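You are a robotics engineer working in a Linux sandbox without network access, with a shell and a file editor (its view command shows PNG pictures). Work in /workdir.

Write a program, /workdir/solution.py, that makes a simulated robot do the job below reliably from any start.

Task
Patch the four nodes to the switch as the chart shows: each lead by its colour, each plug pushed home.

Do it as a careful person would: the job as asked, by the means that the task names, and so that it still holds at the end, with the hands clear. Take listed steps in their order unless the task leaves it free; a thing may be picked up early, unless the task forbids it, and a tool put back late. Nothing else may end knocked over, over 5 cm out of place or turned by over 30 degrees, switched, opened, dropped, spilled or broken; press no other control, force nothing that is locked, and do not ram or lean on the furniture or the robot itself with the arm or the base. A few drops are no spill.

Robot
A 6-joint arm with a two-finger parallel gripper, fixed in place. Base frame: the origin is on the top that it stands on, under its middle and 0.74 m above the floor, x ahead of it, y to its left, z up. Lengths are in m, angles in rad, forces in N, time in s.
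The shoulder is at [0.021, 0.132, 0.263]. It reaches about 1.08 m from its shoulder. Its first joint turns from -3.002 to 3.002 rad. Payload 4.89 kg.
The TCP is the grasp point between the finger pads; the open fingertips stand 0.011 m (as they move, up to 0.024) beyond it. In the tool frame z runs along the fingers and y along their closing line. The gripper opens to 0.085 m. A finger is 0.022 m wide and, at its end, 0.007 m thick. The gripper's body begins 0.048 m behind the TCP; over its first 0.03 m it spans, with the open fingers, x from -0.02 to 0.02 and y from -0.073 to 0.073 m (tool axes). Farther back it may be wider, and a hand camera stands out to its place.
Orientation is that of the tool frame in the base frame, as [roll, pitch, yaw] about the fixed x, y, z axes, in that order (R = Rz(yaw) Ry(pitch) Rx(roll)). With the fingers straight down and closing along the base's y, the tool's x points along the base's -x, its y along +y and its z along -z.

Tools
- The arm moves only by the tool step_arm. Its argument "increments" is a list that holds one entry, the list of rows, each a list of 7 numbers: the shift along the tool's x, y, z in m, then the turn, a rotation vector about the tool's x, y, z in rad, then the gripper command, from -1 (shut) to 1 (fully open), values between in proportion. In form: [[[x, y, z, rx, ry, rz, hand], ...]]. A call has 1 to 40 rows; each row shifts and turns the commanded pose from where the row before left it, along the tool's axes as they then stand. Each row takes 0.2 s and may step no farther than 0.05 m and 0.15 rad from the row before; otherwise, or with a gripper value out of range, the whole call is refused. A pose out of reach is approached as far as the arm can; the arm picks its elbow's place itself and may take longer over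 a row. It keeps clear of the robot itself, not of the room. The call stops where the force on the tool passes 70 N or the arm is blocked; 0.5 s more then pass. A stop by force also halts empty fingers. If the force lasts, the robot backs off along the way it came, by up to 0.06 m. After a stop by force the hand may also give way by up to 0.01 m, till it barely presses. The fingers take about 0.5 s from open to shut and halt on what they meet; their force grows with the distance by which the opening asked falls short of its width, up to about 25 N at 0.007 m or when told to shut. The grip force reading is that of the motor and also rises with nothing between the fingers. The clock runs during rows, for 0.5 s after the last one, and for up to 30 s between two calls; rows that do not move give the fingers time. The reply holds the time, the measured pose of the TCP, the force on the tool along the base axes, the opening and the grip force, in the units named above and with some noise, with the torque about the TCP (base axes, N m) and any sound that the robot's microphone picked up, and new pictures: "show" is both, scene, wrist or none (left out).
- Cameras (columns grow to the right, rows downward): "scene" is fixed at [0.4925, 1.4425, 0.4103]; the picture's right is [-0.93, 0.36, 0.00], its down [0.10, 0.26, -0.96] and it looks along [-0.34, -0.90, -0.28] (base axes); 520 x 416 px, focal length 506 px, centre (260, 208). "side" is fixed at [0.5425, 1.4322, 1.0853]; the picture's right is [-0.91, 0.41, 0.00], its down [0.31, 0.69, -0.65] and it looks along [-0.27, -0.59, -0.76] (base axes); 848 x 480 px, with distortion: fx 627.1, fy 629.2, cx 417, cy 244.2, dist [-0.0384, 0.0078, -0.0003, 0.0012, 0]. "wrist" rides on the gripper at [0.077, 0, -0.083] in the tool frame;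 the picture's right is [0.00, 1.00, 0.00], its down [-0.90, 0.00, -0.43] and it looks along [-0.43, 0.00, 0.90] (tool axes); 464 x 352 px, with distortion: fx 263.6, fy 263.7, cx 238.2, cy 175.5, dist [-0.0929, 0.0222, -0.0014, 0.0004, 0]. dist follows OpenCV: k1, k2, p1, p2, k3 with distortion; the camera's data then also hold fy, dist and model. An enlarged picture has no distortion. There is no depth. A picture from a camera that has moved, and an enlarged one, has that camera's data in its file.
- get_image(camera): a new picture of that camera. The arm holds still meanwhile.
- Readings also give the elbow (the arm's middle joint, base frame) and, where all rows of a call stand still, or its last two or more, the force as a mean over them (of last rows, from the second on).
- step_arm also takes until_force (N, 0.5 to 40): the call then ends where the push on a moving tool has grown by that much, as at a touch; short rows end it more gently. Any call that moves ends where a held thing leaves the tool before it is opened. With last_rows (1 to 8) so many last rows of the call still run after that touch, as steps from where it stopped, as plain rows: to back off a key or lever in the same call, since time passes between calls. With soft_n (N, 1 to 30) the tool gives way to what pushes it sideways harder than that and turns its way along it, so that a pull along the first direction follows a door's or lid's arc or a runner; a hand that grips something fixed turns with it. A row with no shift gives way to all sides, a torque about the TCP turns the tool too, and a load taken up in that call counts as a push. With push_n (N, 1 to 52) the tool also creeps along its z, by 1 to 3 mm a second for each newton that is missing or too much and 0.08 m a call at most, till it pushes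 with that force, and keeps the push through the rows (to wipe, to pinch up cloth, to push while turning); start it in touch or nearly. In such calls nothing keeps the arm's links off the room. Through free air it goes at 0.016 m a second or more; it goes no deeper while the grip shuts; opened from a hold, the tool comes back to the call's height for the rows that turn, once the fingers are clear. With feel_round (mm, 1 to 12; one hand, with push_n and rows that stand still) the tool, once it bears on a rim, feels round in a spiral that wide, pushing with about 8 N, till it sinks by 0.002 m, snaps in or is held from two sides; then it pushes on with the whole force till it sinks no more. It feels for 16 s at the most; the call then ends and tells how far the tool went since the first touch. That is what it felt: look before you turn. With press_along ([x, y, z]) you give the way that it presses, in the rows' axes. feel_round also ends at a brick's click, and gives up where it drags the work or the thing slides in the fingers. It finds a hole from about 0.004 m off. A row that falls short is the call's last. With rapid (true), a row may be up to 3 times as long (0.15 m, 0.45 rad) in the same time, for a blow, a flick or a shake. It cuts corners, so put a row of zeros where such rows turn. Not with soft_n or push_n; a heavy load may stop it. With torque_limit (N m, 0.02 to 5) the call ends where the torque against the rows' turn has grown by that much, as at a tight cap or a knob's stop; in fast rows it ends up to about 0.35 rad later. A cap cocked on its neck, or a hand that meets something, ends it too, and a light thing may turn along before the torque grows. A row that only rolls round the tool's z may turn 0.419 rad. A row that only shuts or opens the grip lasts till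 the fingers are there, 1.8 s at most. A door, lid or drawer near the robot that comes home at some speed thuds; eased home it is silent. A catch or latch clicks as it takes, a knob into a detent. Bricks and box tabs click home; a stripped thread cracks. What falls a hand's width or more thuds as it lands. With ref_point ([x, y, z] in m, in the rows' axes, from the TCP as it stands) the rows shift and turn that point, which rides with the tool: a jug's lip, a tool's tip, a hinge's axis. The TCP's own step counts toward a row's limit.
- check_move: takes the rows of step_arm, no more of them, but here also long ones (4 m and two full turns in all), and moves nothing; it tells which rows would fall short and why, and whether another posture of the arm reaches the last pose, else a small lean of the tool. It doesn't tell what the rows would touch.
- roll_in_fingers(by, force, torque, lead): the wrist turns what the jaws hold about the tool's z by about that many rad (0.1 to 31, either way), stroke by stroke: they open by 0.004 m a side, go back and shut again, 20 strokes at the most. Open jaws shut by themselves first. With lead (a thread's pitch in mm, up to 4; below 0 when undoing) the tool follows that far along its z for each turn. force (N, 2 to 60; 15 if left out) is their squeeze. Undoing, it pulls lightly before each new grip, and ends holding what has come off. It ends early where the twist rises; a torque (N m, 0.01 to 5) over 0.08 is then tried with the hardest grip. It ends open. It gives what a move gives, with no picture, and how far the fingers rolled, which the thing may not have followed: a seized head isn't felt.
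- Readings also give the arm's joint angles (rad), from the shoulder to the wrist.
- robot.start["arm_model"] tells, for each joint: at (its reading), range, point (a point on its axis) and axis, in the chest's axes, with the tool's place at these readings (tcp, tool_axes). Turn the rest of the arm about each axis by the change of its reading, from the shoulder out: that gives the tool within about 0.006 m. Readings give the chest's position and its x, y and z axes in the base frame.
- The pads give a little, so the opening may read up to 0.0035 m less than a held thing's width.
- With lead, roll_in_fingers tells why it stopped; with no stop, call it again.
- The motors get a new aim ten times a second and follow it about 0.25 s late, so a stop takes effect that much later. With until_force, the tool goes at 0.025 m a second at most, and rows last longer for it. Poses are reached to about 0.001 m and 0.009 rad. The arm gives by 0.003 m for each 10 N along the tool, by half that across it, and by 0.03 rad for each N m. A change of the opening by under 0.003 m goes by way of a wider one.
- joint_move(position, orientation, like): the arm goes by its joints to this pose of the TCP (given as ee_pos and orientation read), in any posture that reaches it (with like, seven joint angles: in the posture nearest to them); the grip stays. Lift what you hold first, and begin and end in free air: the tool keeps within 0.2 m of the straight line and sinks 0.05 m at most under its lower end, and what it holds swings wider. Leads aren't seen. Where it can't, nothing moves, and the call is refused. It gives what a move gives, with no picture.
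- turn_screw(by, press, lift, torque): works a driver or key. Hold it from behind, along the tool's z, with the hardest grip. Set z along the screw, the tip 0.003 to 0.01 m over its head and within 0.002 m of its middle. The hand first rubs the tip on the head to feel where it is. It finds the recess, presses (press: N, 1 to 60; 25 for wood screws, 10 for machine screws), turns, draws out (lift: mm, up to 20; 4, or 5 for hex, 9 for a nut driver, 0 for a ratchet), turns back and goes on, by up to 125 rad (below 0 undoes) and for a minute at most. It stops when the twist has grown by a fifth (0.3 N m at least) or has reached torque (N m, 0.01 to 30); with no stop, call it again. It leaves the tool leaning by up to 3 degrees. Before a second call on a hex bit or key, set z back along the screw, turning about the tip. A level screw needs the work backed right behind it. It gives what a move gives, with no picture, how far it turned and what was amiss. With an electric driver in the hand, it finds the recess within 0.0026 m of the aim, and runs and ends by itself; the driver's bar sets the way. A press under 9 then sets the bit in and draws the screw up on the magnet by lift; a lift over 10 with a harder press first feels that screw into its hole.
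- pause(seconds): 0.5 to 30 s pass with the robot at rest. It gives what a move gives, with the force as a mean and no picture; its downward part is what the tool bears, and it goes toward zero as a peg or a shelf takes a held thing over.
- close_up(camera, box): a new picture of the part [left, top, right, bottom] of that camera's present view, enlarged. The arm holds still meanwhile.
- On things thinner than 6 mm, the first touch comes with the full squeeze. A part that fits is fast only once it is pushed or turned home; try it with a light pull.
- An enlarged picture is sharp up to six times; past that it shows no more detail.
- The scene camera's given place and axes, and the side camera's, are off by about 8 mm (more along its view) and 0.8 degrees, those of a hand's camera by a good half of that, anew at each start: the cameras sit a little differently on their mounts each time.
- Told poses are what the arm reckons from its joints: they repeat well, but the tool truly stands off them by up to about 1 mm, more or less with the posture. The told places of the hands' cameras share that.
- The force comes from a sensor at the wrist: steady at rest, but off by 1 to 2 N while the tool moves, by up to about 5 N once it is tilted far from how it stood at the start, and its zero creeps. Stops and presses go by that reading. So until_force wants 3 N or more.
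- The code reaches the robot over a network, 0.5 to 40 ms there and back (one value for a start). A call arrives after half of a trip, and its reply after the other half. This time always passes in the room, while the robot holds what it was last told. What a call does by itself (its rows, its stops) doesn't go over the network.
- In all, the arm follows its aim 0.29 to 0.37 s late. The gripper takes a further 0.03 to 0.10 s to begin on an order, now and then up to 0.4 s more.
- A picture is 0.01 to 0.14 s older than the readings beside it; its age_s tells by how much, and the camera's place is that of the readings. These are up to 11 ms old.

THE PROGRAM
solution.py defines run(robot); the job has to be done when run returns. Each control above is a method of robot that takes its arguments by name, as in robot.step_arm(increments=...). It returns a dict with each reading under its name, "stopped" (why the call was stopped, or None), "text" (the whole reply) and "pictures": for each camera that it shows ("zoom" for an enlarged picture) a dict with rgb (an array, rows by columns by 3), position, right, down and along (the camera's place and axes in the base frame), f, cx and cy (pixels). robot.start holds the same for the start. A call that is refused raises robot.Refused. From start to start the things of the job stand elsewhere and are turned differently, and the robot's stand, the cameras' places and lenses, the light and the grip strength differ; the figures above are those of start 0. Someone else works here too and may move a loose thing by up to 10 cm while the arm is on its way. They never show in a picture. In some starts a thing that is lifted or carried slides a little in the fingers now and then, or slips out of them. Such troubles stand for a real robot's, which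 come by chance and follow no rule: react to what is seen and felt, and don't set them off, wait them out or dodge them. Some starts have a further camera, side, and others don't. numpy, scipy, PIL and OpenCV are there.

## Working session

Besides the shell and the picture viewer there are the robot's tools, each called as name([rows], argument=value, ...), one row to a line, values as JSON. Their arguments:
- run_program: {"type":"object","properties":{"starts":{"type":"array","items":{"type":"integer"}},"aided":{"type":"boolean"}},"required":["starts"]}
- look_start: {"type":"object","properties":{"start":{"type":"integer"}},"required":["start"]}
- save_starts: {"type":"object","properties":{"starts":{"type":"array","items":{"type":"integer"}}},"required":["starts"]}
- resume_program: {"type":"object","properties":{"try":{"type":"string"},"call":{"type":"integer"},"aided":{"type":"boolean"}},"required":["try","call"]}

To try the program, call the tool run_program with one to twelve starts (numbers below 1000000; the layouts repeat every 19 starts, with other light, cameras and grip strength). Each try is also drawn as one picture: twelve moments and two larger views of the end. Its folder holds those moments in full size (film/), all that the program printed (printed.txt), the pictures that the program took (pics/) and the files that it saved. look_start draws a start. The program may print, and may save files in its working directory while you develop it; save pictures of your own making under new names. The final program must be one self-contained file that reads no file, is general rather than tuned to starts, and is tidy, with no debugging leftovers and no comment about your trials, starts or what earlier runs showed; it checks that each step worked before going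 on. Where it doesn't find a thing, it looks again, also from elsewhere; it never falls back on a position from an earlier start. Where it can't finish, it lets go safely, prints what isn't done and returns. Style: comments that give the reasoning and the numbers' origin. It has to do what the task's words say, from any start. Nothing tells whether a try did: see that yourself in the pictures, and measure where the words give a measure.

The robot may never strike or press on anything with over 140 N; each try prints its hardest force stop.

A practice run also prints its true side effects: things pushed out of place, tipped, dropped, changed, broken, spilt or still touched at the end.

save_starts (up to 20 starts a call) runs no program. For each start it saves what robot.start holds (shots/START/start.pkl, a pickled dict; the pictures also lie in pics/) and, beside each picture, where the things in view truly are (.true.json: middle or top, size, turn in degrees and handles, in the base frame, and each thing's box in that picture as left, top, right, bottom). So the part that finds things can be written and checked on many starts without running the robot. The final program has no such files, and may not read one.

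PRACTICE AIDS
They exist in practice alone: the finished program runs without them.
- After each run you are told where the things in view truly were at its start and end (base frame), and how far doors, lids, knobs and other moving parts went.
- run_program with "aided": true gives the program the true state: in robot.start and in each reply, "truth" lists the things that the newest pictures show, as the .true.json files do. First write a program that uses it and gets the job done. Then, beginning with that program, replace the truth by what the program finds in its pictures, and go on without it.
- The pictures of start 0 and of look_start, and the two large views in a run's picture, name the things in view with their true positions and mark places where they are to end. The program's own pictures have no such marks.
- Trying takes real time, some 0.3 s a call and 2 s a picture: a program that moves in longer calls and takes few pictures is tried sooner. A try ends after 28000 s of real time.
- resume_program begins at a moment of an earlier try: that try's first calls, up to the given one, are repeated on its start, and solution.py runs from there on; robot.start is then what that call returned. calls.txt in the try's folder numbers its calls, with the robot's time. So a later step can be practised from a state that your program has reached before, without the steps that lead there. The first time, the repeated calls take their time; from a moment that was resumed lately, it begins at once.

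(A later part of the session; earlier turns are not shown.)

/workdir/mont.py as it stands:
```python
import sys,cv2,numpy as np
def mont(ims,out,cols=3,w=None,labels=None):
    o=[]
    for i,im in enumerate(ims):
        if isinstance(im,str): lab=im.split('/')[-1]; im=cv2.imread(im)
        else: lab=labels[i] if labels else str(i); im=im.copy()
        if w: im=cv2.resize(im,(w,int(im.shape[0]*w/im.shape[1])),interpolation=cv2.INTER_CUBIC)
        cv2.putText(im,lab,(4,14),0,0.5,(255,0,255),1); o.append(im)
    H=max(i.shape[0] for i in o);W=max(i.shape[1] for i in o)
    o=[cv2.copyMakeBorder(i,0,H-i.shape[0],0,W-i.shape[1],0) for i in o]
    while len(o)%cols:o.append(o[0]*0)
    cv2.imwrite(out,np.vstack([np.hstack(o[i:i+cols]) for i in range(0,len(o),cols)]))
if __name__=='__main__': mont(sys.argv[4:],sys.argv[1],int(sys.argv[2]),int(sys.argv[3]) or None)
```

run_program(starts=[7], aided=true)

```text
start 7: the program ran to its end; ended at 91 s after 58 calls; force stops 0; side effects: none; picture: runs/007_start7/film.png
truly, at the start (base frame, m): red patch lead middle [0.283, 0.798, 0.003]; red patch plug middle [0.193, 0.77, 0.006], turned 94.0 degrees; red patch plug middle [0.19, 0.813, 0.006], turned 94.0 degrees; green patch lead middle [0.3, 0.613, 0.003]; green patch plug middle [0.212, 0.582, 0.006], turned 96.0 degrees; green patch plug middle [0.207, 0.625, 0.006], turned 96.0 degrees; yellow patch lead middle [0.257, 0.871, 0.003]; yellow patch plug middle [0.165, 0.855, 0.006], turned 87.0 degrees; yellow patch plug middle [0.168, 0.898, 0.006], turned 87.0 degrees; blue patch lead middle [0.271, 0.687, 0.003]; blue patch plug middle [0.177, 0.684, 0.006], turned 78.0 degrees; blue patch plug middle [0.186, 0.727, 0.006], turned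 78.0 degrees; patch rig middle [0.038, 0.74, 0.04], turned 90.0 degrees; orange t-shirt middle [0.127, 0.393, 0.03], its own corners (two of the hem, then the upper outer ends) [[0.162, 0.382, 0.002], [0.152, 0.324, 0.002], [0.171, 0.361, 0.023], [0.092, 0.393, 0.002]], the middle of its top edge [0.093, 0.329, 0.002], 21% lying open; patch chart middle [-0.098, 0.76, 0.13], turned 91.0 degrees; yellow node module middle [0.178, 0.955, 0.031], turned 90.0 degrees
truly, at the end (base frame, m): red patch lead middle [0.283, 0.798, 0.003]; red patch plug middle [0.193, 0.77, 0.006], turned 94.0 degrees; red patch plug middle [0.19, 0.813, 0.006], turned 94.0 degrees; green patch lead middle [0.192, 0.681, 0.016]; green patch plug middle [0.108, 0.649, 0.006], turned 94.0 degrees; green patch plug middle [0.096, 0.694, 0.042], turned 89.0 degrees; yellow patch lead middle [0.257, 0.871, 0.003]; yellow patch plug middle [0.165, 0.855, 0.006], turned 87.0 degrees; yellow patch plug middle [0.168, 0.898, 0.006], turned 87.0 degrees; blue patch lead middle [0.271, 0.687, 0.003]; blue patch plug middle [0.177, 0.684, 0.006], turned 78.0 degrees; blue patch plug middle [0.186, 0.727, 0.006], turned 78.0 degrees; patch rig middle [0.035, 0.739, 0.04], turned 89.0 degrees; patch chart middle [-0.098, 0.76, 0.13], turned 91.0 degrees; orange t-shirt middle [0.127, 0.393, 0.03], its own corners (two of the hem, then the upper outer ends) [[0.162, 0.382, 0.002], [0.152, 0.324, 0.002], [0.171, 0.361, 0.023], [0.092, 0.393, 0.002]], the middle of its top edge [0.093, 0.329, 0.002], 21% lying open; yellow node module middle [0.178, 0.955, 0.031], turned 90.0 degrees
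-0.0132 -0.0756] F [0.4, 0.3, 0.9] [-0.03, 0.05, 0.0] 0.0283 0.2 ['out of reach, approached as far as the arm can: row 9 (row 9: joint 6 at its end (1 is at the shoulder); short by 0.009 m and 0.07 rad)']
down None [0.1973, 0.5936, 0.0324] err [-2.4545  5.9022  5.6326] [-0.0046 -0.0132 -0.0775] F [0.2, 0.0, 0.6] [0.0, 0.03, 0.01] 0.0283 0.0 []
shut None [0.1973, 0.5936, 0.0324] err [-2.4545  5.9022  5.6326] [-0.0046 -0.0132 -0.0775] F [0.3, 0.2, 0.7] [-0.04, 0.05, 0.0] 0.0149 26.3 []
lift None [0.1966, 0.5934, 0.0721] err [-3.1545  5.7022  5.3326] [-0.0041 -0.0132 -0.0756] F [0.3, 0.1, 0.0] [-0.01, 0.04, -0.01] 0.0149 27.0 []
front None [0.1335, 0.6487, 0.0723] err [ 0.9354 10.7     4.6   ] [-0.0292 -0.0212 -0.0725] F [0.4, -0.5, 0.6] [0.06, 0.04, -0.03] 0.0149 26.5 []
front None [0.1248, 0.6493, 0.0718] err [ 1.2354 11.3     4.1   ] [-0.0287 -0.0212 -0.0706] F [0.4, -0.1, 0.1] [0.02, 0.05, -0.02] 0.0149 26.8 []
feel None [0.1195, 0.6488, 0.0706] err [0. 0. 0.] [0. 0. 0.] F [7.0, 1.6, 0.8] [0.01, -0.24, -0.02] 0.0144 27.5 ['the tool went since the first touch: [-0.0022, -0.0006, -0.0014]']
[{'name': 'green', 'centre': [0.108, 0.649, 0.042], 'yaw': 85.0, 'tilt': 74}, {'name': 'green', 'centre': [0.096, 0.694, 0.042], 'yaw': 89.0, 'tilt': 90}]
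pull None [0.1195, 0.6487, 0.0702] err [-1.5 -0.1 -0.4] [ 0.0029 -0.0249 -0.0778] F [5.1, 0.8, 1.3] [0.02, -0.17, 0.0] 0.0144 27.2 []
pull None [0.1198, 0.6479, 0.0704] err [-2.7 -0.9 -0.2] [ 0.0028 -0.0219 -0.0778] F [1.8, 0.5, 0.5] [0.01, -0.19, -0.02] 0.0144 25.9 []
pull None [0.1212, 0.6472, 0.0702] err [-2.8 -1.6 -0.4] [ 0.0044 -0.0178 -0.0787] F [-0.4, 0.1, 0.3] [-0.03, -0.06, -0.01] 0.0144 26.7 []
pull None [0.122, 0.6476, 0.0702] err [-3.5 -1.2 -0.4] [ 0.0044 -0.0178 -0.0787] F [-0.3, 0.2, 0.2] [-0.03, -0.04, -0.02] 0.0144 26.6 []
pull None [0.1239, 0.6475, 0.0701] err [-3.1 -1.3 -0.5] [ 0.0044 -0.0178 -0.0787] F [0.1, 0.4, 0.2] [-0.06, 0.01, 0.0] 0.0144 26.5 []
pull None [0.1249, 0.6476, 0.0699] err [-3.6 -1.2 -0.7] [ 0.0044 -0.0178 -0.0787] F [-0.2, 0.3, 0.0] [-0.07, -0.02, 0.01] 0.0144 26.4 []
open None [0.1252, 0.6467, 0.0697] err [-3.3 -2.1 -0.9] [ 0.0044 -0.0178 -0.0787] F [-0.5, 0.6, 0.6] [-0.11, -0.07, 0.02] 0.0223 0.0 []
up None [0.1293, 0.6479, 0.11] err [-4.2 -0.9 -0.6] [ 0.0044 -0.0178 -0.0787] F [-0.6, 0.0, 0.0] [0.0, -0.08, -0.02] 0.0223 0.1 []
[{'name': 'green', 'centre': [0.108, 0.649, 0.006], 'yaw': 94.0, 'tilt': 90}, {'name': 'green', 'centre': [0.096, 0.694, 0.042], 'yaw': 89.0, 'tilt': 90}]
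```

```bash
cd /workdir/runs/007_start7; cut -c1-420 printed.txt | head -44; cd pics; python3 /workdir/mont.py /workdir/v/m.png 4 0 $(ls *.png | grep -v 000_ | head -16)
```

```text
view None [0.1996, 0.6502, 0.2004] err [-0.4  0.2  0.4] [ 0.0036 -0.002  -0.    ] F [0.6, 0.3, -0.1] [-0.05, 0.09, 0.0] 0.0852 0.0 []
[{'name': 'green', 'centre': [0.212, 0.582, 0.006], 'yaw': 96.0, 'tilt': 90}, {'name': 'green', 'centre': [0.207, 0.625, 0.006], 'yaw': 96.0, 'tilt': 90}]
above None [0.2157, 0.6255, 0.0569] err [ 0.1823 -0.3952  0.1326] [ 0.0006 -0.0018 -0.0036] F [0.1, 0.2, 0.4] [-0.04, 0.01, 0.01] 0.0276 0.0 []
down None [0.2156, 0.6257, 0.0274] err [ 0.0823 -0.1952  0.6326] [ 0.0006 -0.0018 -0.0036] F [0.1, 0.8, 1.1] [-0.11, -0.03, 0.04] 0.0276 0.0 []
shut None [0.2157, 0.6257, 0.0275] err [ 0.1823 -0.1952  0.7326] [ 0.0006 -0.0018 -0.0036] F [-0.1, 0.7, 1.2] [-0.1, -0.06, 0.03] 0.0149 26.8 []
lift None [0.2158, 0.6258, 0.0671] err [ 0.2823 -0.0952  0.3326] [ 0.0006 -0.0018 -0.0036] F [0.0, 0.1, -0.1] [-0.02, 0.0, -0.01] 0.0149 26.8 []
front None [0.1324, 0.695, 0.0639] err [-0.1646  0.      0.1   ] [-0.0019 -0.0018 -0.0048] F [-0.1, -0.1, 0.4] [0.0, -0.02, -0.01] 0.0144 26.3 []
front None [0.1239, 0.6953, 0.0639] err [0.3354 0.3    0.1   ] [-0.0019 -0.0018 -0.0048] F [0.3, 0.0, 0.5] [0.01, 0.02, 0.0] 0.0144 27.1 []
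in None [0.1227, 0.6951, 0.0639] err [0.6354 0.1    0.1   ] [-0.0019 -0.0018 -0.0048] F [0.1, 0.1, 0.4] [0.0, 0.0, -0.01] 0.0144 26.1 []
in None [0.1208, 0.6953, 0.0637] err [ 0.2354  0.3    -0.1   ] [-0.0019 -0.0018 -0.0048] F [-0.4, -0.1, 0.2] [0.02, -0.04, -0.02] 0.0144 26.7 []
in None [0.1201, 0.6947, 0.0638] err [ 1.0354 -0.3     0.    ] [-0.0019 -0.0018 -0.0048] F [-0.1, 0.1, 0.1] [-0.01, -0.01, -0.01] 0.0144 27.4 []
in None [0.1183, 0.6953, 0.0635] err [ 0.7354  0.3    -0.3   ] [-0.0017 -0.0048 -0.0048] F [2.3, -0.1, -1.5] [0.0, -0.07, 0.0] 0.0144 27.4 []
in None [0.1174, 0.6955, 0.0634] err [ 1.3354  0.5    -0.4   ] [ 0.0003 -0.0068 -0.0048] F [3.5, -0.9, -2.9] [-0.04, -0.11, 0.03] 0.0144 26.9 []
in None [0.1159, 0.6952, 0.0634] err [ 1.3354  0.2    -0.4   ] [-0.0002 -0.0068 -0.0029] F [3.6, -0.5, -2.7] [-0.02, -0.07, 0.01] 0.0144 27.3 []
in None [0.1144, 0.6954, 0.0633] err [ 1.3354  0.4    -0.5   ] [-0.0002 -0.0088 -0.0029] F [4.6, -0.5, -2.9] [-0.03, -0.09, 0.02] 0.0144 26.2 []
in None [0.1138, 0.6952, 0.0633] err [ 2.2354  0.2    -0.5   ] [-0.0012 -0.0108 -0.0029] F [5.9, -0.7, -2.9] [-0.05, -0.15, 0.02] 0.0144 27.1 []
in None [0.1132, 0.6954, 0.0635] err [ 3.1354  0.4    -0.3   ] [-0.0019 -0.0118 -0.0048] F [7.9, -0.1, -3.2] [-0.03, -0.21, 0.01] 0.0144 26.9 []
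in None [0.1125, 0.6951, 0.0635] err [ 3.9354  0.1    -0.3   ] [-0.0028 -0.0158 -0.0048] F [10.4, 0.2, -3.5] [0.06, -0.27, -0.03] 0.0144 27.3 []
in None [0.1122, 0.6951, 0.0635] err [ 5.1354  0.1    -0.3   ] [-0.0029 -0.0138 -0.0048] F [11.6, -0.1, -1.8] [0.04, -0.22, -0.01] 0.0144 26.7 []
in None [0.1096, 0.6952, 0.0636] err [ 4.0354  0.2    -0.2   ] [-0.0014 -0.0118 -0.0029] F [9.8, -1.5, -1.3] [-0.02, -0.16, 0.02] 0.0144 26.5 []
in None [0.108, 0.6952, 0.0635] err [ 3.9354  0.2    -0.3   ] [-0.0029 -0.0128 -0.0048] F [9.5, 0.2, -1.7] [-0.03, -0.2, 0.0] 0.0144 26.8 ['heard: snap']
in None [0.1079, 0.6952, 0.0635] err [ 5.3354  0.2    -0.3   ] [-0.0028 -0.0158 -0.0048] F [12.5, 0.5, -1.8] [-0.07, -0.26, 0.02] 0.0144 27.3 []
in None [0.1078, 0.6952, 0.0636] err [ 6.7354  0.2    -0.2   ] [-0.0018 -0.0178 -0.0048] F [16.0, -2.0, -1.9] [-0.05, -0.31, 0.05] 0.0144 26.3 []
in None [0.1064, 0.6948, 0.0638] err [ 6.8354 -0.2     0.    ] [-0.0013 -0.0198 -0.0068] F [18.2, -1.2, -2.5] [-0.07, -0.34, 0.02] 0.0144 26.5 []
in None [0.1054, 0.6946, 0.0638] err [ 7.3354 -0.4     0.    ] [ 0.0018 -0.0188 -0.0068] F [19.3, -3.9, -1.6] [-0.12, -0.34, 0.05] 0.0144 26.5 []
in None [0.1042, 0.6943, 0.0637] err [ 7.6354 -0.7    -0.1   ] [ 0.0018 -0.0188 -0.0068] F [19.6, -3.7, -1.7] [-0.16, -0.34, 0.05] 0.0144 27.4 []
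[{'name': 'green', 'centre': [0.196, 0.58, 0.006], 'yaw': 154.0, 'tilt': 90}, {'name': 'green', 'centre': [0.096, 0.694, 0.042], 'yaw': 90.0, 'tilt': 89}]
pull None [0.1042, 0.6943, 0.0636] err [ 6.1354 -0.7    -0.2   ] [ 0.0018 -0.0168 -0.0068] F [17.2, -4.5, -1.2] [-0.16, -0.35, 0.07] 0.0144 26.9 []
pull None [0.1044, 0.6943, 0.0635] err [ 4.8354 -0.7    -0.3   ] [ 0.0023 -0.0138 -0.0049] F [11.2, -3.3, -1.1] [-0.15, -0.27, 0.04] 0.0144 26.1 []
pull None [0.1044, 0.6943, 0.0634] err [ 3.3354 -0.7    -0.4   ] [ 0.0023 -0.0098 -0.0049] F [8.9, -4.0, -0.5] [-0.17, -0.15, 0.06] 0.0144 27.0 []
pull None [0.1045, 0.6943, 0.0634] err [ 1.9354 -0.7    -0.4   ] [ 0.0003 -0.0088 -0.0048] F [5.2, -1.6, -2.5] [-0.1, -0.21, -0.02] 0.0144 26.8 []
pull None [0.1046, 0.6943, 0.0633] err [ 0.5354 -0.7    -0.5   ] [ 0.0028 -0.0038 -0.0029] F [0.7, -2.8, -2.2] [-0.11, -0.1, 0.03] 0.0144 26.8 []
pull None [0.1047, 0.6944, 0.0632] err [-0.8646 -0.6    -0.6   ] [ 0.0048 -0.0018 -0.0029] F [-1.4, -3.5, -1.5] [-0.17, 0.01, 0.07] 0.0144 27.4 []
open None [0.1047, 0.6942, 0.0633] err [-0.8646 -0.8    -0.5   ] [ 0.0048 -0.0018 -0.0029] F [0.1, 0.3, 0.0] [-0.05, 0.03, 0.01] 0.0223 0.1 []
up None [0.1115, 0.695, 0.1037] err [ 0.9354  0.     -0.1   ] [-0.0041  0.0022 -0.0019] F [-0.3, -0.4, -0.2] [0.03, 0.0, -0.01] 0.0223 0.0 []
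[{'name': 'green', 'centre': [0.196, 0.58, 0.006], 'yaw': 154.0, 'tilt': 90}, {'name': 'green', 'centre': [0.096, 0.694, 0.042], 'yaw': 89.0, 'tilt': 90}]
above None [0.1973, 0.5933, 0.0621] err [-2.4545  5.6022  5.3326] [-0.0041 -0.0132 -0.0756] F [0.4, 0.3, 0.9] [-0.03, 0.05, 0.0] 0.0283 0.2 ['out of reach, approached as far as the arm can: row 9 (row 9: joint 6 at its end (1 is at the shoulder); short by 0.009 m and 0.07 rad)']
down None [0.1973, 0.5936, 0.0324] err [-2.4545  5.9022  5.6326] [-0.0046 -0.0132 -0.0775] F [0.2, 0.0, 0.6] [0.0, 0.03, 0.01] 0.0283 0.0 []
shut None [0.1973, 0.5936, 0.0324] err [-2.4545  5.9022  5.6326] [-0.0046 -0.0132 -0.0775] F [0.3, 0.2, 0.7] [-0.04, 0.05, 0.0] 0.0149 26.3 []
lift None [0.1966, 0.5934, 0.0721] err [-3.1545  5.7022  5.3326] [-0.0041 -0.0132 -0.0756] F [0.3, 0.1, 0.0] [-0.01, 0.04, -0.01] 0.0149 27.0 []
front None [0.1335, 0.6487, 0.0723] err [ 0.9354 10.7     4.6   ] [-0.0292 -0.0212 -0.0725] F [0.4, -0.5, 0.6] [0.06, 0.04, -0.03] 0.0149 26.5 []
front None [0.1248, 0.6493, 0.0718] err [ 1.2354 11.3     4.1   ] [-0.0287 -0.0212 -0.0706] F [0.4, -0.1, 0.1] [0.02, 0.05, -0.02] 0.0149 26.8 []
feel None [0.1195, 0.6488, 0.0706] err [0. 0. 0.] [0. 0. 0.] F [7.0, 1.6, 0.8] [0.01, -0.24, -0.02] 0.0144 27.5 ['the tool went since the first touch: [-0.0022, -0.0006, -0.0014]']
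[{'name': 'green', 'centre': [0.108, 0.649, 0.042], 'yaw': 85.0, 'tilt': 74}, {'name': 'green', 'centre': [0.096, 0.694, 0.042], 'yaw': 89.0, 'tilt': 90}]
```

View /workdir/v/m.png

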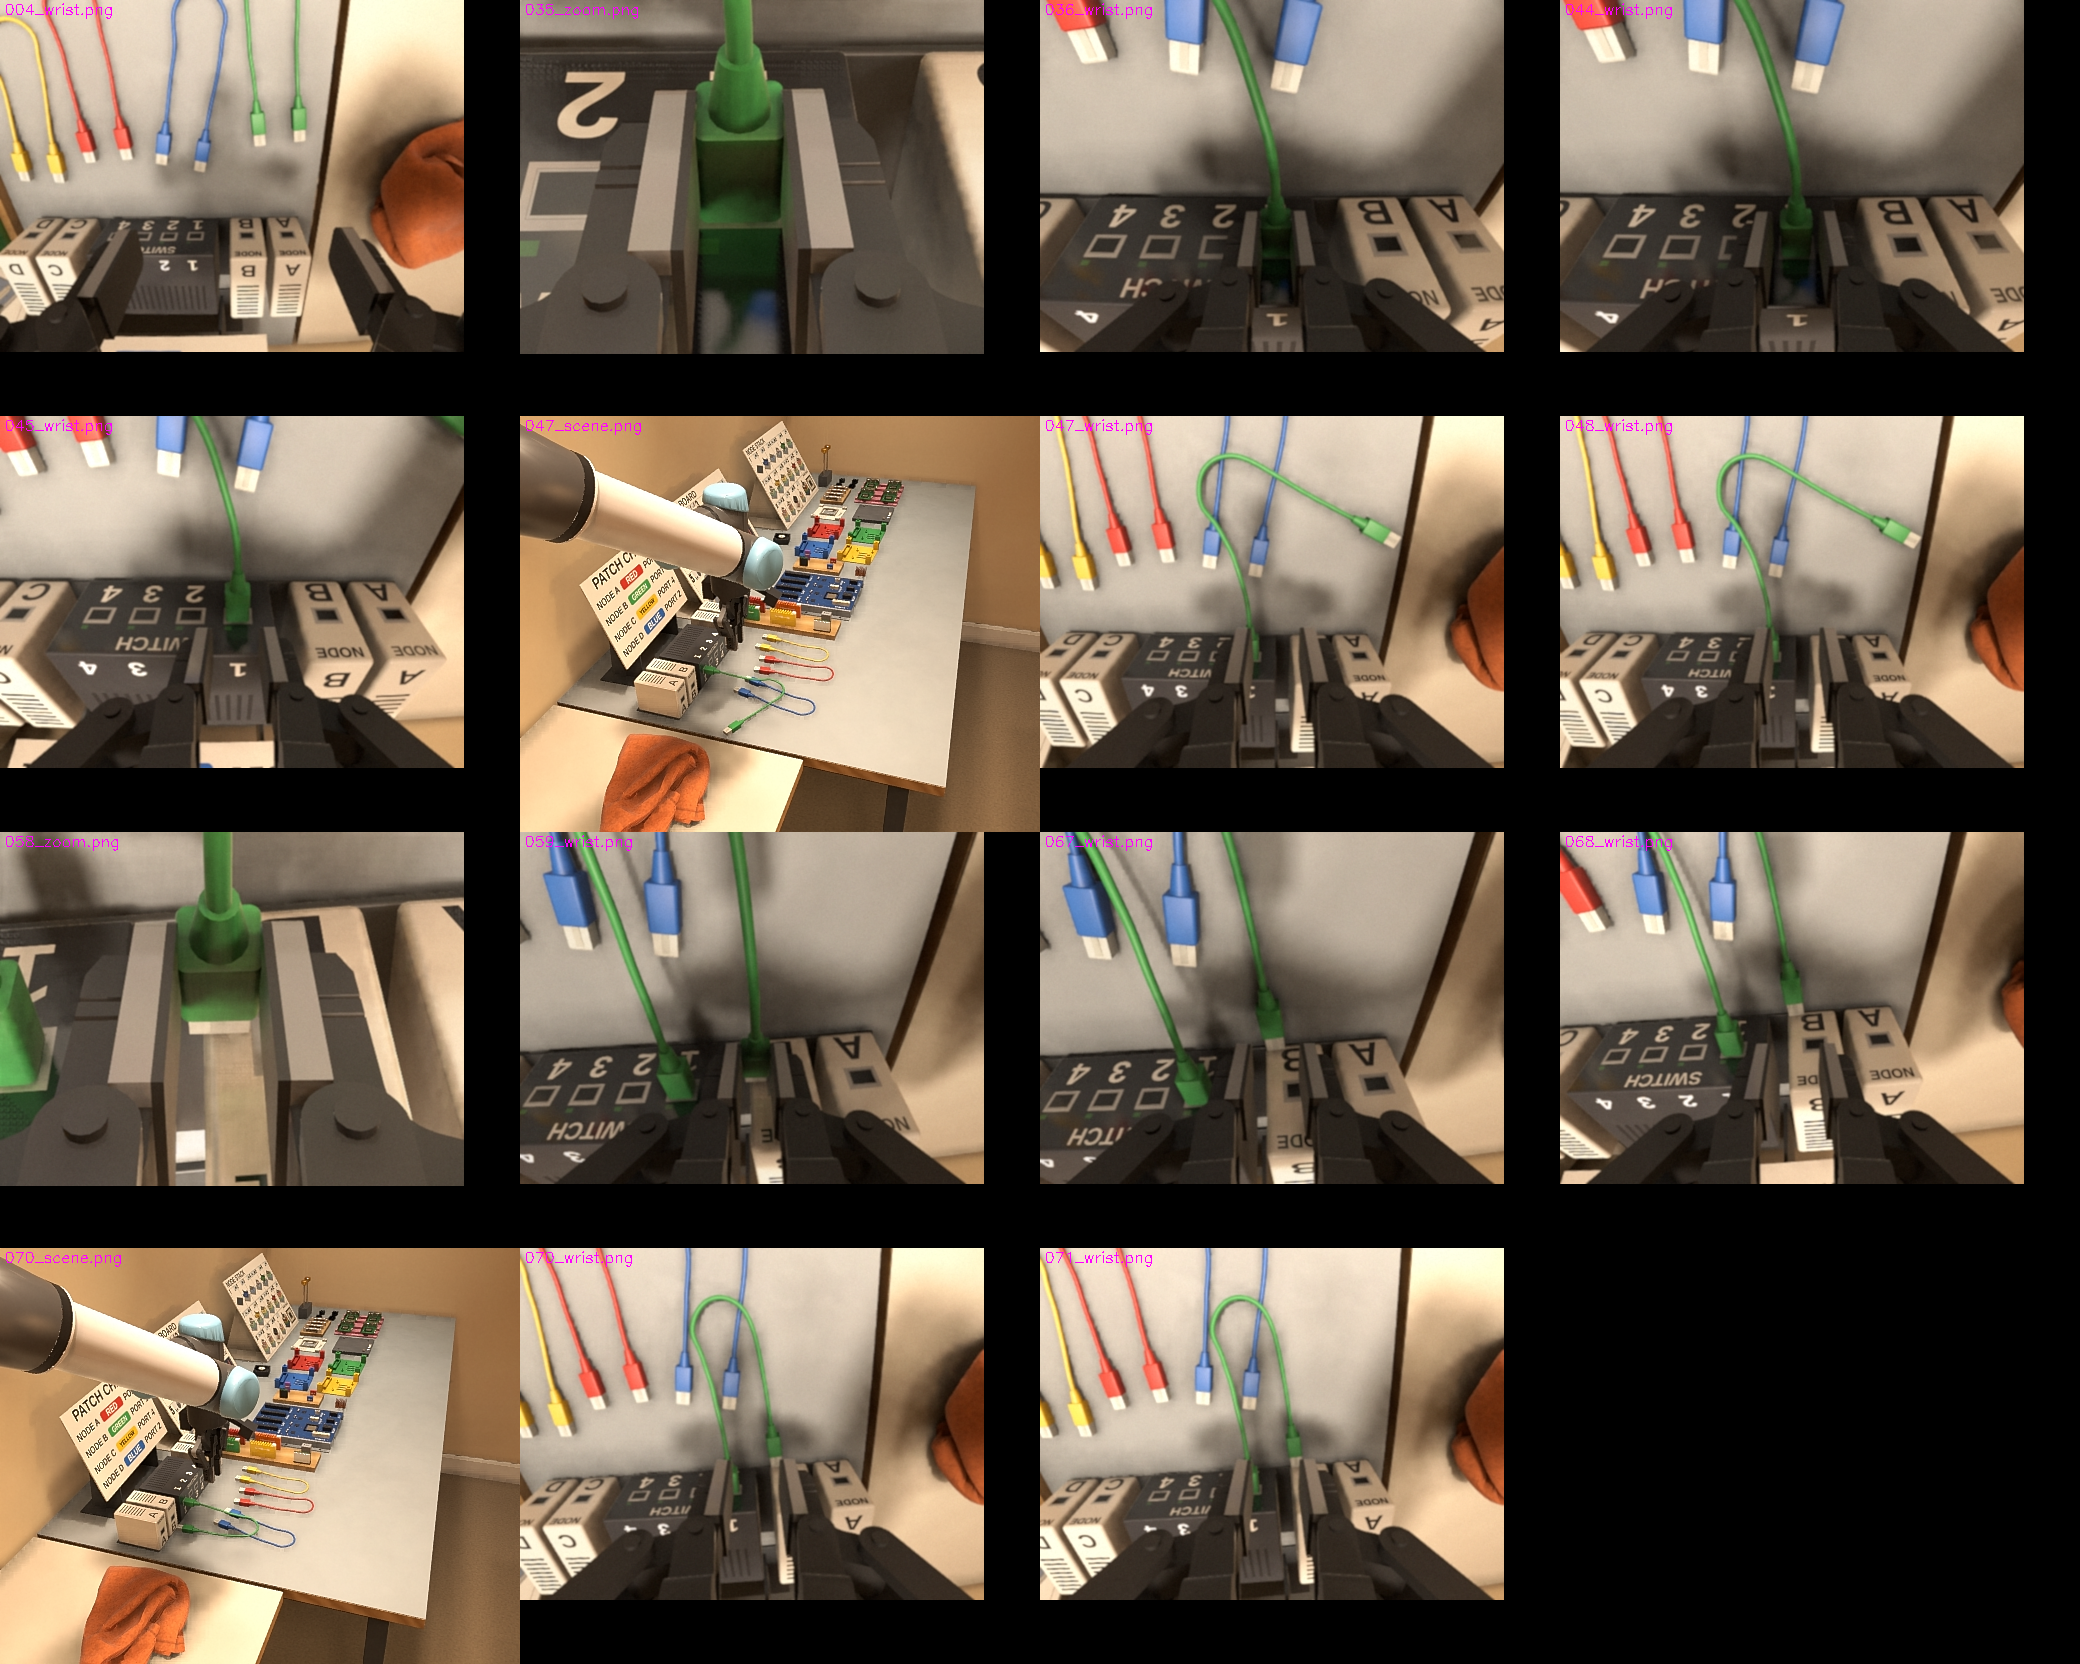

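```bash
cd /workdir; mkdir -p src; cat > src/a_base.py <<'EOF'
"""Patch four nodes to a switch as the chart shows."""
import cv2
import numpy as np
from scipy.optimize import least_squares
from scipy.spatial.transform import Rotation

UP = np.array([0.0, 0.0, 1.0])
DEG = np.pi / 180


class Trouble(Exception):
    """A step that didn't work out; the text says which."""


def turn(vector):
    return Rotation.from_rotvec(vector).as_matrix()


def turn_between(a, b):
    """Rotation vector, in the axes of a, that takes the axes a to the axes b."""
    return Rotation.from_matrix(a.T @ b).as_rotvec()


def wrap(angle):
    return (angle + np.pi) % (2 * np.pi) - np.pi


def heading(vector):
    return np.arctan2(vector[1], vector[0])


class Pose:
    """A place and three axes (the columns of R)."""

    def __init__(self, p=(0, 0, 0), R=np.eye(3)):
        self.p, self.R = np.array(p, float), np.array(R, float)

    def __call__(self, points):
        return np.asarray(points) @ self.R.T + self.p

    def __mul__(self, other):
        return Pose(self(other.p), self.R @ other.R)

    def local(self, points):
        return (np.asarray(points) - self.p) @ self.R

    def inverse(self):
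        return Pose(-self.p @ self.R, self.R.T)

    def shifted(self, by):
        return Pose(self.p + by, self.R)

    def nudged(self, six):
        """Shifted and turned along and about its own axes."""
        return self * Pose(six[:3], turn(six[3:]))


def flat_pose(p, yaw):
    return Pose(p, turn(yaw * UP))


def hand_axes(yaw, tilt):
    """Fingers down with the camera on the side `yaw`, then the wrist leaned that way by `tilt`."""
    return turn(yaw * UP) @ turn([0, tilt, 0]) @ np.diag([1.0, -1.0, -1.0])


# ---------------------------------------------------------------- the arm

class Arm:
    """Turns goal poses into rows of step_arm, and knows which poses the joints allow."""

    def __init__(self, robot):
        self.robot = robot
        self.model = {k: np.array(v, float) for k, v in robot.start["arm_model"].items()}
        self.chest = Pose(robot.start["chest position"], np.array(robot.start["chest axes"]).T)
        self.reading = robot.start
        self.aim = self.pose  # rows add to the commanded pose, not to the measured one
        self.grip = 1.0

    @property
    def pose(self):
        return Pose(self.reading["ee_pos"], Rotation.from_euler("xyz", self.reading["orientation"]).as_matrix())

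    @property
    def joints(self):
        return np.array(self.reading["joint angles"])

    @property
    def force(self):
        return np.array(self.reading.get("mean force", self.reading["wrist_force"]))

    @property
    def opening(self):
        return self.reading["gripper_width"]

    def forward(self, joints):
        """The tool's pose and its Jacobian at these joint angles."""
        m, link, lines = self.model, self.chest, []
        for angle, point, axis in zip(joints - m["at"], m["point"], m["axis"]):
            lines.append((link(point), link.R @ axis))
            R = cv2.Rodrigues(axis * angle)[0]
            link = link * Pose(point - R @ point, R)
        tool = link * Pose(m["tcp"], m["tool_axes"].T)
        points, axes = np.array(lines).transpose(1, 0, 2)
        return tool, np.hstack([np.cross(axes, tool.p - points), axes]).T

    def solve(self, goal, joints, spare=0.04):
        """Joint angles near `joints` for this pose, `spare` rad clear of their ends; else None."""
        for _ in range(25):
            tool, J = self.forward(joints)
            miss = np.r_[goal.p - tool.p, cv2.Rodrigues(goal.R @ tool.R.T)[0].ravel()]
            if np.abs(miss).max() < 5e-4:
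                low, high = self.model["range"].T
                # An elbow bent by under 0.25 rad is too near the stretched arm to move finely.
                inside = (low == high) | ((joints > low + spare) & (joints < high - spare))
                return joints if inside.all() and joints[3] > 0.25 else None
            step = J.T @ np.linalg.solve(J @ J.T + 1e-5 * np.eye(6), miss)
            joints = joints + step * min(1.0, 0.4 / np.abs(step).max())
        return None

    @staticmethod
    def line(start, goal, step, laps=0):
        """Poses on a straight line; `laps` adds whole turns about the vertical."""
        spin = wrap(heading(goal.R[:, 1]) - heading(start.R[:, 1]))
        rest = turn_between(start.R, turn(-spin * UP) @ goal.R)
        spin += 2 * np.pi * laps
        angle = abs(spin) + np.linalg.norm(rest)
        n = int(max(1, np.ceil(np.linalg.norm(goal.p - start.p) / step), np.ceil(angle / min(0.14, 5 * step))))
        return [Pose(start.p + (goal.p - start.p) * t, turn(spin * t * UP) @ start.R @ turn(rest * t))
                for t in np.arange(1, n + 1) / n]

    def route(self, goals, step=0.045, either_way=True, start=None):
        """(poses, last joint angles) of a path through the goals that the joints allow, or None.

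        The last joint has less than one turn, so the hand may have to turn the long way round.
        """
        at, joints = start or (self.aim, self.joints)
        poses = []
        for goal in goals:
            for laps in (0, 1, -1) if either_way else (0,):
                reached = joints
                for pose in self.line(at, goal, 0.12, laps):
                    reached = self.solve(pose, reached)
                    if reached is None:
                        break
                if reached is not None:
                    poses += self.line(at, goal, step, laps)
                    at, joints = goal, reached
                    break
            else:
                return None
        return poses, joints

    def send(self, poses, rest=1, **options):
        """Runs through the poses, then stands for `rest` rows. False if a call ended early."""
        poses = list(poses)
        poses += [poses[-1] if poses else self.aim] * rest
        for first in range(0, len(poses), 40):
            rows = []
            for pose in poses[first:first + 40]:
                rows.append([*self.aim.local(pose.p), *turn_between(self.aim.R, pose.R), self.grip])
                self.aim = pose
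            self.reading = self.robot.step_arm(increments=[np.array(rows).tolist()], **options)
            cut_short = self.reading["stopped"] or "out of reach" in self.reading["text"]
            if cut_short or "push_n" in options:
                self.aim = self.pose
            if cut_short:
                return False
        return True

    def move(self, *goals, step=0.045, either_way=True, **options):
        route = self.route(goals, step, either_way)
        if route is None:
            raise Trouble("a pose is out of reach")
        return self.send(route[0], **options)

    def shift(self, by, step=0.01, **options):
        return self.send(self.line(self.aim, self.aim.shifted(by), step), **options)

    def settle_at(self, goal, within=0.0003, tries=4):
        """Trims the aim till the measured pose is at the goal; the joints have about 1 mm of play."""
        for _ in range(tries):
            miss, twist = goal.p - self.pose.p, turn_between(self.pose.R, goal.R)
            if np.linalg.norm(miss) < within and np.linalg.norm(twist) < 0.012:
                return
            twist = twist * (np.linalg.norm(twist) > 0.008)
            self.send(self.line(self.aim, Pose(self.aim.p + miss, self.aim.R @ turn(twist)), 0.01))

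    def set_opening(self, width):
        """The command runs from -1 to 1 over the gripper's 0.085 m; it takes effect with the next rows."""
        self.grip = float(np.clip(2 * width / 0.085 - 1, -1, 1))

    def open_to(self, width):
        self.set_opening(width)
        self.send([], rest=3)


# ---------------------------------------------------------------- pictures

class View:
    """A picture with its camera. `mount` corrects the told place of the hand camera."""

    def __init__(self, picture, mount=np.zeros(6)):
        self.rgb = picture["rgb"]
        self.size = np.array(self.rgb.shape[1::-1])
        axes = np.column_stack([picture["right"], picture["down"], picture["along"]])
        self.told = Pose(picture["position"], Rotation.from_matrix(axes).as_matrix())
        self.camera = self.told.nudged(mount)
        self.focal = np.array([picture["f"], picture.get("fy", picture["f"])])
        self.centre = np.array([picture["cx"], picture["cy"]]) - 0.5  # OpenCV counts from a pixel's middle
        self.dist = picture.get("dist")

    def project(self, points, camera=None):
        """Pixels of points in the base frame; points that can't be seen land far outside."""
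        c = (camera or self.camera).local(points)
        depth = np.maximum(c[..., 2], 1e-6)
        x, y = np.clip(c[..., 0] / depth, -2, 2), np.clip(c[..., 1] / depth, -2, 2)
        if self.dist is not None:
            k1, k2, p1, p2, k3 = self.dist
            r = x * x + y * y
            gain = 1 + r * (k1 + r * (k2 + r * k3))
            x, y = (x * gain + 2 * p1 * x * y + p2 * (r + 2 * x * x),
                    y * gain + p1 * (r + 2 * y * y) + 2 * p2 * x * y)
        return np.stack([x, y], -1) * self.focal + self.centre

    def holds(self, pixels, border=0):
        return np.all((pixels >= border) & (pixels <= self.size - 1 - border), axis=-1)

    def sample(self, image, points):
        """The image's values at a 2-D grid of points, 0 outside the picture."""
        pixels = self.project(points).astype(np.float32)
        return cv2.remap(image, pixels[..., 0], pixels[..., 1], cv2.INTER_LINEAR)

    @property
    def grey(self):
        return self.rgb.astype(np.float32).mean(-1)


def plane_grid(pose, xs, ys):
    """Points of the pose's x-y plane; rows follow ys and columns xs."""
    x, y = np.meshgrid(xs, ys)
    return pose(np.stack([x, y, np.zeros_like(x)], -1))
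EOF
cat > t2.py <<'EOF'
exec(open('src/a_base.py').read())
import pickle
from mont import mont
P=pickle.load(open('runs/005_start7/pics.pkl','rb')); m,_=pickle.load(open('ba0.pkl','rb'))
v=View(P['i'],m)
o=[]
for z in (0.079,0.074):
    im=v.sample(v.rgb,plane_grid(flat_pose([0.088,0.74,z],np.pi/2),np.arange(-.2,.2,.0005),np.arange(.14,-.06,-.0005)))[:,:,::-1].copy()
    for a in np.arange(0,800,40): cv2.line(im,(a,0),(a,8),(0,255,0))
    for a in np.arange(0,400,40): cv2.line(im,(0,a),(8,a),(0,255,0))
    o.append(im)
for i in (11,15):
    s=pickle.load(open(f'shots/{i}/start.pkl','rb')); v=View(s['pictures']['side'])
    o.append(v.sample(v.rgb,plane_grid(flat_pose([0.088,0.74,0.006],np.pi/2),np.arange(-.3,.3,.00075),np.arange(.0,-.3,-.00075)))[:,:,::-1].copy())
mont(o,'v/m.png',2)
EOF
python3 t2.py
```

```text
(no output)
```

View /workdir/v/m.png

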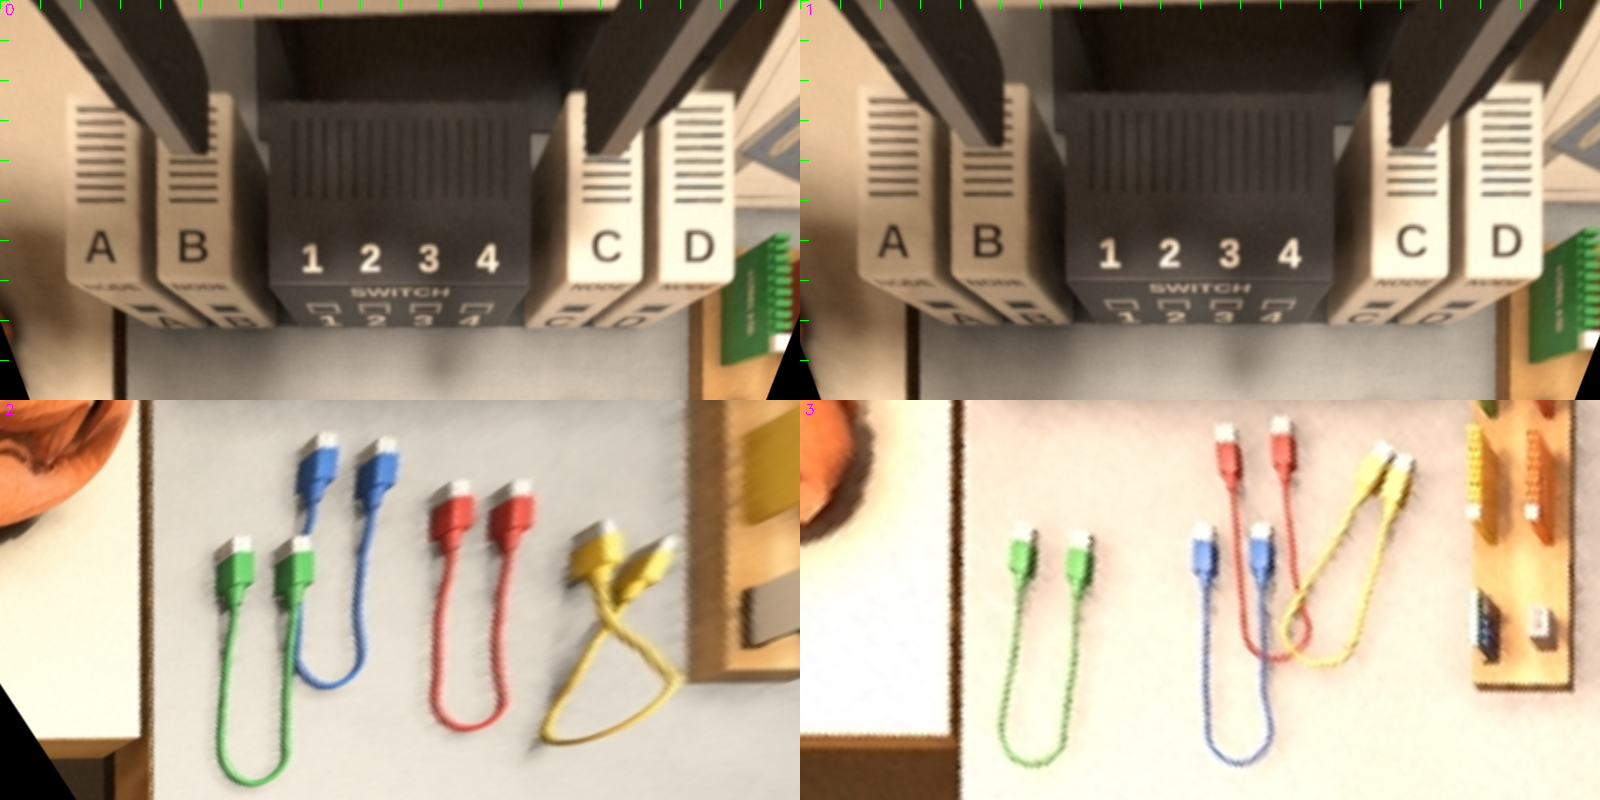

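```bash
cd /workdir; cat > src/b_rig.py <<'EOF'


# ---------------------------------------------------------------- colours

# Hues (degrees) of the four plastics once the grey bench is taken as white, and how far they stray.
HUES = {"red": (358, 22), "yellow": (50, 22), "green": (128, 42), "blue": (212, 32)}


def colour_maps(rgb, white):
    """For each colour, the saturation of the pixels that have its hue."""
    balanced = (rgb.astype(np.float32) + 6) * (white.mean() / white).astype(np.float32)
    hue, saturation, _ = cv2.split(cv2.cvtColor(balanced / 255, cv2.COLOR_RGB2HSV))
    return {name: saturation * np.clip((spread - np.abs((hue - middle + 180) % 360 - 180)) / 6 + 0.5, 0, 1)
            for name, (middle, spread) in HUES.items()}


def white_of(pixels):
    """The colour cast, from pixels that mostly show the bench."""
    pixels = pixels.reshape(-1, 3).astype(float)
    pixels = pixels[pixels.sum(1) > max(60, np.percentile(pixels.sum(1), 30))]
    if len(pixels) < 20:
        return np.ones(3)
    return np.median((pixels + 6) / (pixels + 6).mean(1, keepdims=True), 0)


# ---------------------------------------------------------------- the rig
# The rig's frame: origin on the bench under the middle of the port row, x out of the face,
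# y from node A towards node D. Sizes are measured from calibrated hand-camera pictures.

PORTS = dict(zip("AB1234CD", (-0.149, -0.103, -0.045, -0.015, 0.015, 0.045, 0.103, 0.149)))
PORT_HEIGHT = 0.042
RIG_HEIGHT, RIG_DEPTH, RIG_HALF = 0.079, 0.096, 0.170


def port_place(name):
    return np.array([0.0, PORTS[name], PORT_HEIGHT])


def rig_guesses(view, middle, span, cell, bench=0.0):
    """[(score, pose)] of places whose tops look like the rig's: two white boxes, a black one, two white.

    That pattern is the same from behind, so the front is the side where four colours lie on grey.
    """
    steps = np.arange(-span, span, cell)
    points = plane_grid(Pose([middle[0], middle[1], bench]), steps, steps)
    seen = view.holds(view.project(points + RIG_HEIGHT * UP)).astype(np.float32)
    tops = np.log(view.sample(view.grey, points + RIG_HEIGHT * UP) + 15)
    floor = view.sample(view.rgb, points)
    bright = floor[floor.min(-1) >= np.percentile(floor.min(-1)[floor.min(-1) > 0], 70)] if floor.any() else floor
    maps = colour_maps(view.rgb, white_of(bright))
    disc = cv2.getStructuringElement(cv2.MORPH_ELLIPSE, (15, 15))
    thin = [view.sample((cv2.morphologyEx(m, cv2.MORPH_TOPHAT, disc) > 0.25).astype(np.float32), points)
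            for m in maps.values()]
    plain = view.sample(((sum(maps.values()) < 0.2) & (view.grey > 70)).astype(np.float32), points)
    n, found = len(steps), []
    for yaw in np.arange(0, 360, 4) * DEG:
        # All layers are turned so that the rig's x runs along their columns; then boxes are box filters.
        warp = cv2.getRotationMatrix2D((span / cell, span / cell), yaw / DEG, 1.0)

        def box_means(layer, boxes):
            turned = cv2.warpAffine(layer, warp, (n, n))
            for x0, x1, y0, y1 in boxes:
                mean = cv2.blur(turned, (round((x1 - x0) / cell) | 1, round((y1 - y0) / cell) | 1))
                offset = np.array([[1, 0, -(x0 + x1) / 2 / cell], [0, 1, -(y0 + y1) / 2 / cell]])
                yield cv2.warpAffine(mean, offset, (n, n))

        halves = ((-RIG_DEPTH, -0.048), (-0.048, 0))
        nodes = [(*x, PORTS[k] - 0.016, PORTS[k] + 0.016) for k in "ABCD" for x in halves]
        switch = [(*x, y, y + 0.044) for y in (-0.066, -0.022, 0.022) for x in halves]
        means = np.array(list(box_means(tops, nodes + switch)))
        light, dark = means[:len(nodes)], means[len(nodes):]
        contrast = (light.min(0) - dark.max(0) + light.mean(0) - dark.mean(0)) / 2
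        contrast *= next(box_means(seen, [(-RIG_DEPTH, 0, -RIG_HALF, RIG_HALF)])) > 0.97
        front = [(0.02, 0.30, -0.18, 0.18)]
        # A lead covers about 2 % of that area; half of it counts as present.
        leads = np.mean([np.minimum(next(box_means(t, front)) / 0.008, 1) for t in thin], 0)
        score = np.clip(contrast, 0, 1.5) * (0.1 + leads) * (0.2 + next(box_means(plain, front)))
        row, column = np.unravel_index(score.argmax(), score.shape)
        place = flat_pose([middle[0], middle[1], bench], yaw)([steps[column], steps[row], 0])
        found.append((float(score.max()), flat_pose(place, yaw)))
    return distinct(found)


def distinct(guesses):
    """The best of each cluster of (score, pose), best first."""
    kept = []
    for score, pose in sorted(guesses, key=lambda g: -g[0]):
        if score > 0.05 and all(np.linalg.norm(pose.p - other.p) > 0.06
                                or np.linalg.norm(turn_between(pose.R, other.R)) > 0.6 for _, other in kept):
            kept.append((score, pose))
    return kept


def port_template(name, cell):
    """A port from the front: a 12.8 x 9.2 mm hole in a light 18.4 x 14.8 mm frame, on white or black."""
    y, z = np.meshgrid(np.arange(-0.0115, 0.01151, cell), np.arange(-0.009, 0.00901, cell))

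    def box(width, height):
        return np.clip((width / 2 - abs(y)) / cell + 0.5, 0, 1) * np.clip((height / 2 - abs(z)) / cell + 0.5, 0, 1)

    frame, hole = box(0.0184, 0.0148), box(0.0128, 0.0092)
    shade = 1 - 0.2 * frame - 0.55 * hole if name.isalpha() else frame - hole
    return cv2.GaussianBlur(shade.astype(np.float32), (0, 0), 0.0004 / cell)


def spot_ports(view, rig, search, cell=0.00025):
    """{port: pixel} for the ports that show clearly within `search` m of their places."""
    spots, grey = {}, view.grey
    reach = round(search / cell)
    for name in PORTS:
        middle = rig(port_place(name))
        sight = view.camera.p - middle
        if sight @ rig.R[:, 0] < 0.45 * np.linalg.norm(sight) or not view.holds(view.project(middle), 16):
            continue
        template = port_template(name, cell)
        rows, columns = [(np.arange(k + 2 * reach) - (k + 2 * reach - 1) / 2) * cell for k in template.shape]
        face = Pose(middle, rig.R[:, [1, 2, 0]])
        match = cv2.matchTemplate(view.sample(grey, plane_grid(face, columns, rows)), template, cv2.TM_CCOEFF_NORMED)
        i, j = np.unravel_index(match.argmax(), match.shape)
        if match[i, j] > 0.88 and 0 < min(i, j) and max(i, j) < 2 * reach:
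            def peak(a, b, c):
                return 0.5 * (a - c) / (a + c - 2 * b)
            offset = np.array([j + peak(*match[i, j - 1:j + 2]), i + peak(*match[i - 1:i + 2, j]), reach]) - reach
            spots[name] = view.project(face(offset * cell))
    return spots


def fit_rig(sightings, rig, mount, loose, fit_mount):
    """Rig pose, camera mount and the misses (m) that best explain [(view, {port: pixel})].

    `loose` is how far the rig may be from `rig`: (x, y, z, yaw). The mount is known to 5 mm and 0.5 degrees.
    """
    def unpack(v):
        moved = rig.nudged([v[0], v[1], v[2], 0, 0, v[3]])
        return moved, (v[4:] if fit_mount else mount)

    def misses(v):
        moved, mounted = unpack(v)
        out = []
        for view, spots in sightings:
            if spots:
                camera = view.told.nudged(mounted)
                places = moved([port_place(name) for name in spots])
                metres = camera.local(places)[:, 2:] / view.focal
                out.append((view.project(places, camera) - list(spots.values())) * metres)
        return np.vstack(out)

    sigmas = np.r_[loose, [0.005] * 3 + [0.009] * 3] if fit_mount else np.array(loose)
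    begin = np.r_[np.zeros(4), mount] if fit_mount else np.zeros(4)
    best = least_squares(lambda v: np.r_[misses(v).ravel() / 0.0002, v / sigmas], begin,
                         x_scale=sigmas, loss="soft_l1").x
    return *unpack(best), np.linalg.norm(misses(best), axis=1)
EOF
cat > lib.py <<'EOF'
import glob,pickle,time
for f in sorted(glob.glob('/workdir/src/[a-y]_*.py')): exec(compile(open(f).read(),f,'exec'))
from mont import mont
np.set_printoptions(precision=4,suppress=True,linewidth=170)
EOF
cat > t3.py <<'EOF'
from lib import *
for i in range(19):
    s=pickle.load(open(f'shots/{i}/start.pkl','rb')); out=[]
    for c in ('scene','side'):
        t=time.time(); g=rig_guesses(View(s['pictures'][c]),(0,0),1.2,0.006)
        out.append(' '.join(f"{sc:.2f}({p.p[0]:.3f},{p.p[1]:.3f},{heading(p.R[:,0])/DEG:.0f})" for sc,p in g[:2]))
    print(i,' | '.join(out),f'{time.time()-t:.1f}s')
EOF
python3 t3.py
```

```text
0 0.94(0.066,0.730,-16) 0.78(0.189,0.655,100) | 0.91(0.052,0.737,-12) 0.80(-0.041,0.757,168) 1.9s
1 0.97(0.102,0.732,0) 0.71(0.227,0.587,76) | 1.01(0.102,0.738,0) 0.72(0.006,0.738,180) 1.9s
2 0.93(0.102,0.726,0) 0.84(0.418,0.631,136) | 0.72(0.126,0.732,0) 0.67(-0.397,0.983,-40) 2.0s
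3 0.99(0.035,0.743,-28) 0.87(0.096,0.750,0) | 0.94(0.108,0.744,0) 0.68(0.025,0.738,-36) 1.8s
4 0.97(0.090,0.756,0) 0.89(0.031,0.757,-36) | 0.83(0.090,0.744,0) 0.80(0.123,0.460,116) 1.9s
5 0.91(0.725,-0.386,88) 0.89(0.731,-0.451,120) | 0.91(0.694,-0.408,72) 0.75(0.745,-0.301,-172) 2.0s
6 0.95(0.084,0.732,0) 0.73(-0.012,0.732,180) | 0.96(0.041,0.767,-32) 0.75(0.108,0.762,0) 2.0s
7 0.79(0.022,0.930,-44) 0.78(-0.015,0.979,-76) | 1.00(0.066,0.730,-16) 0.78(0.183,0.600,88) 1.6s
8 0.87(0.054,0.720,0) 0.67(0.275,0.665,84) | 0.79(0.090,0.738,0) 0.65(-0.245,0.618,32) 1.7s
9 0.95(0.082,0.740,-4) 0.87(0.414,0.599,132) | 0.99(0.084,0.738,0) 0.63(-0.012,0.738,180) 1.5s
10 0.86(0.682,-0.456,92) 0.58(0.719,-0.406,-152) | 0.67(0.718,-0.427,88) 0.57(0.720,-0.509,-88) 1.7s
11 0.98(0.053,0.741,-20) 0.87(0.169,0.660,92) | 0.84(0.072,0.756,0) 0.71(-0.009,0.581,32) 1.6s
12 0.83(0.084,0.750,-16) 0.64(0.229,0.662,92) | 0.92(0.056,0.739,-16) 0.79(-0.036,0.766,164) 1.6s
13 0.98(0.108,0.750,0) 0.74(0.012,0.750,180) | 0.85(0.082,0.746,-4) 0.84(0.397,0.584,136) 1.7s
14 0.89(0.102,0.714,0) 0.80(0.012,0.698,36) | 0.82(0.072,0.744,0) 0.69(-0.024,0.744,180) 1.9s
15 0.85(0.078,0.732,0) 0.65(-0.018,0.732,180) | 0.84(0.084,0.750,0) 0.74(0.422,0.576,120) 1.6s
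16 0.81(0.053,0.741,-20) 0.71(0.111,0.761,8) | 0.95(0.095,0.751,-4) 0.82(0.028,0.747,-32) 1.7s
17 0.91(0.049,0.735,-16) 0.81(0.157,0.654,92) | 0.78(0.094,0.739,-4) 0.70(0.030,0.750,28) 1.6s
18 0.85(0.708,-0.341,92) 0.68(0.725,-0.450,136) | 0.70(0.696,-0.361,88) 0.61(0.692,-0.456,-92) 1.6s
```

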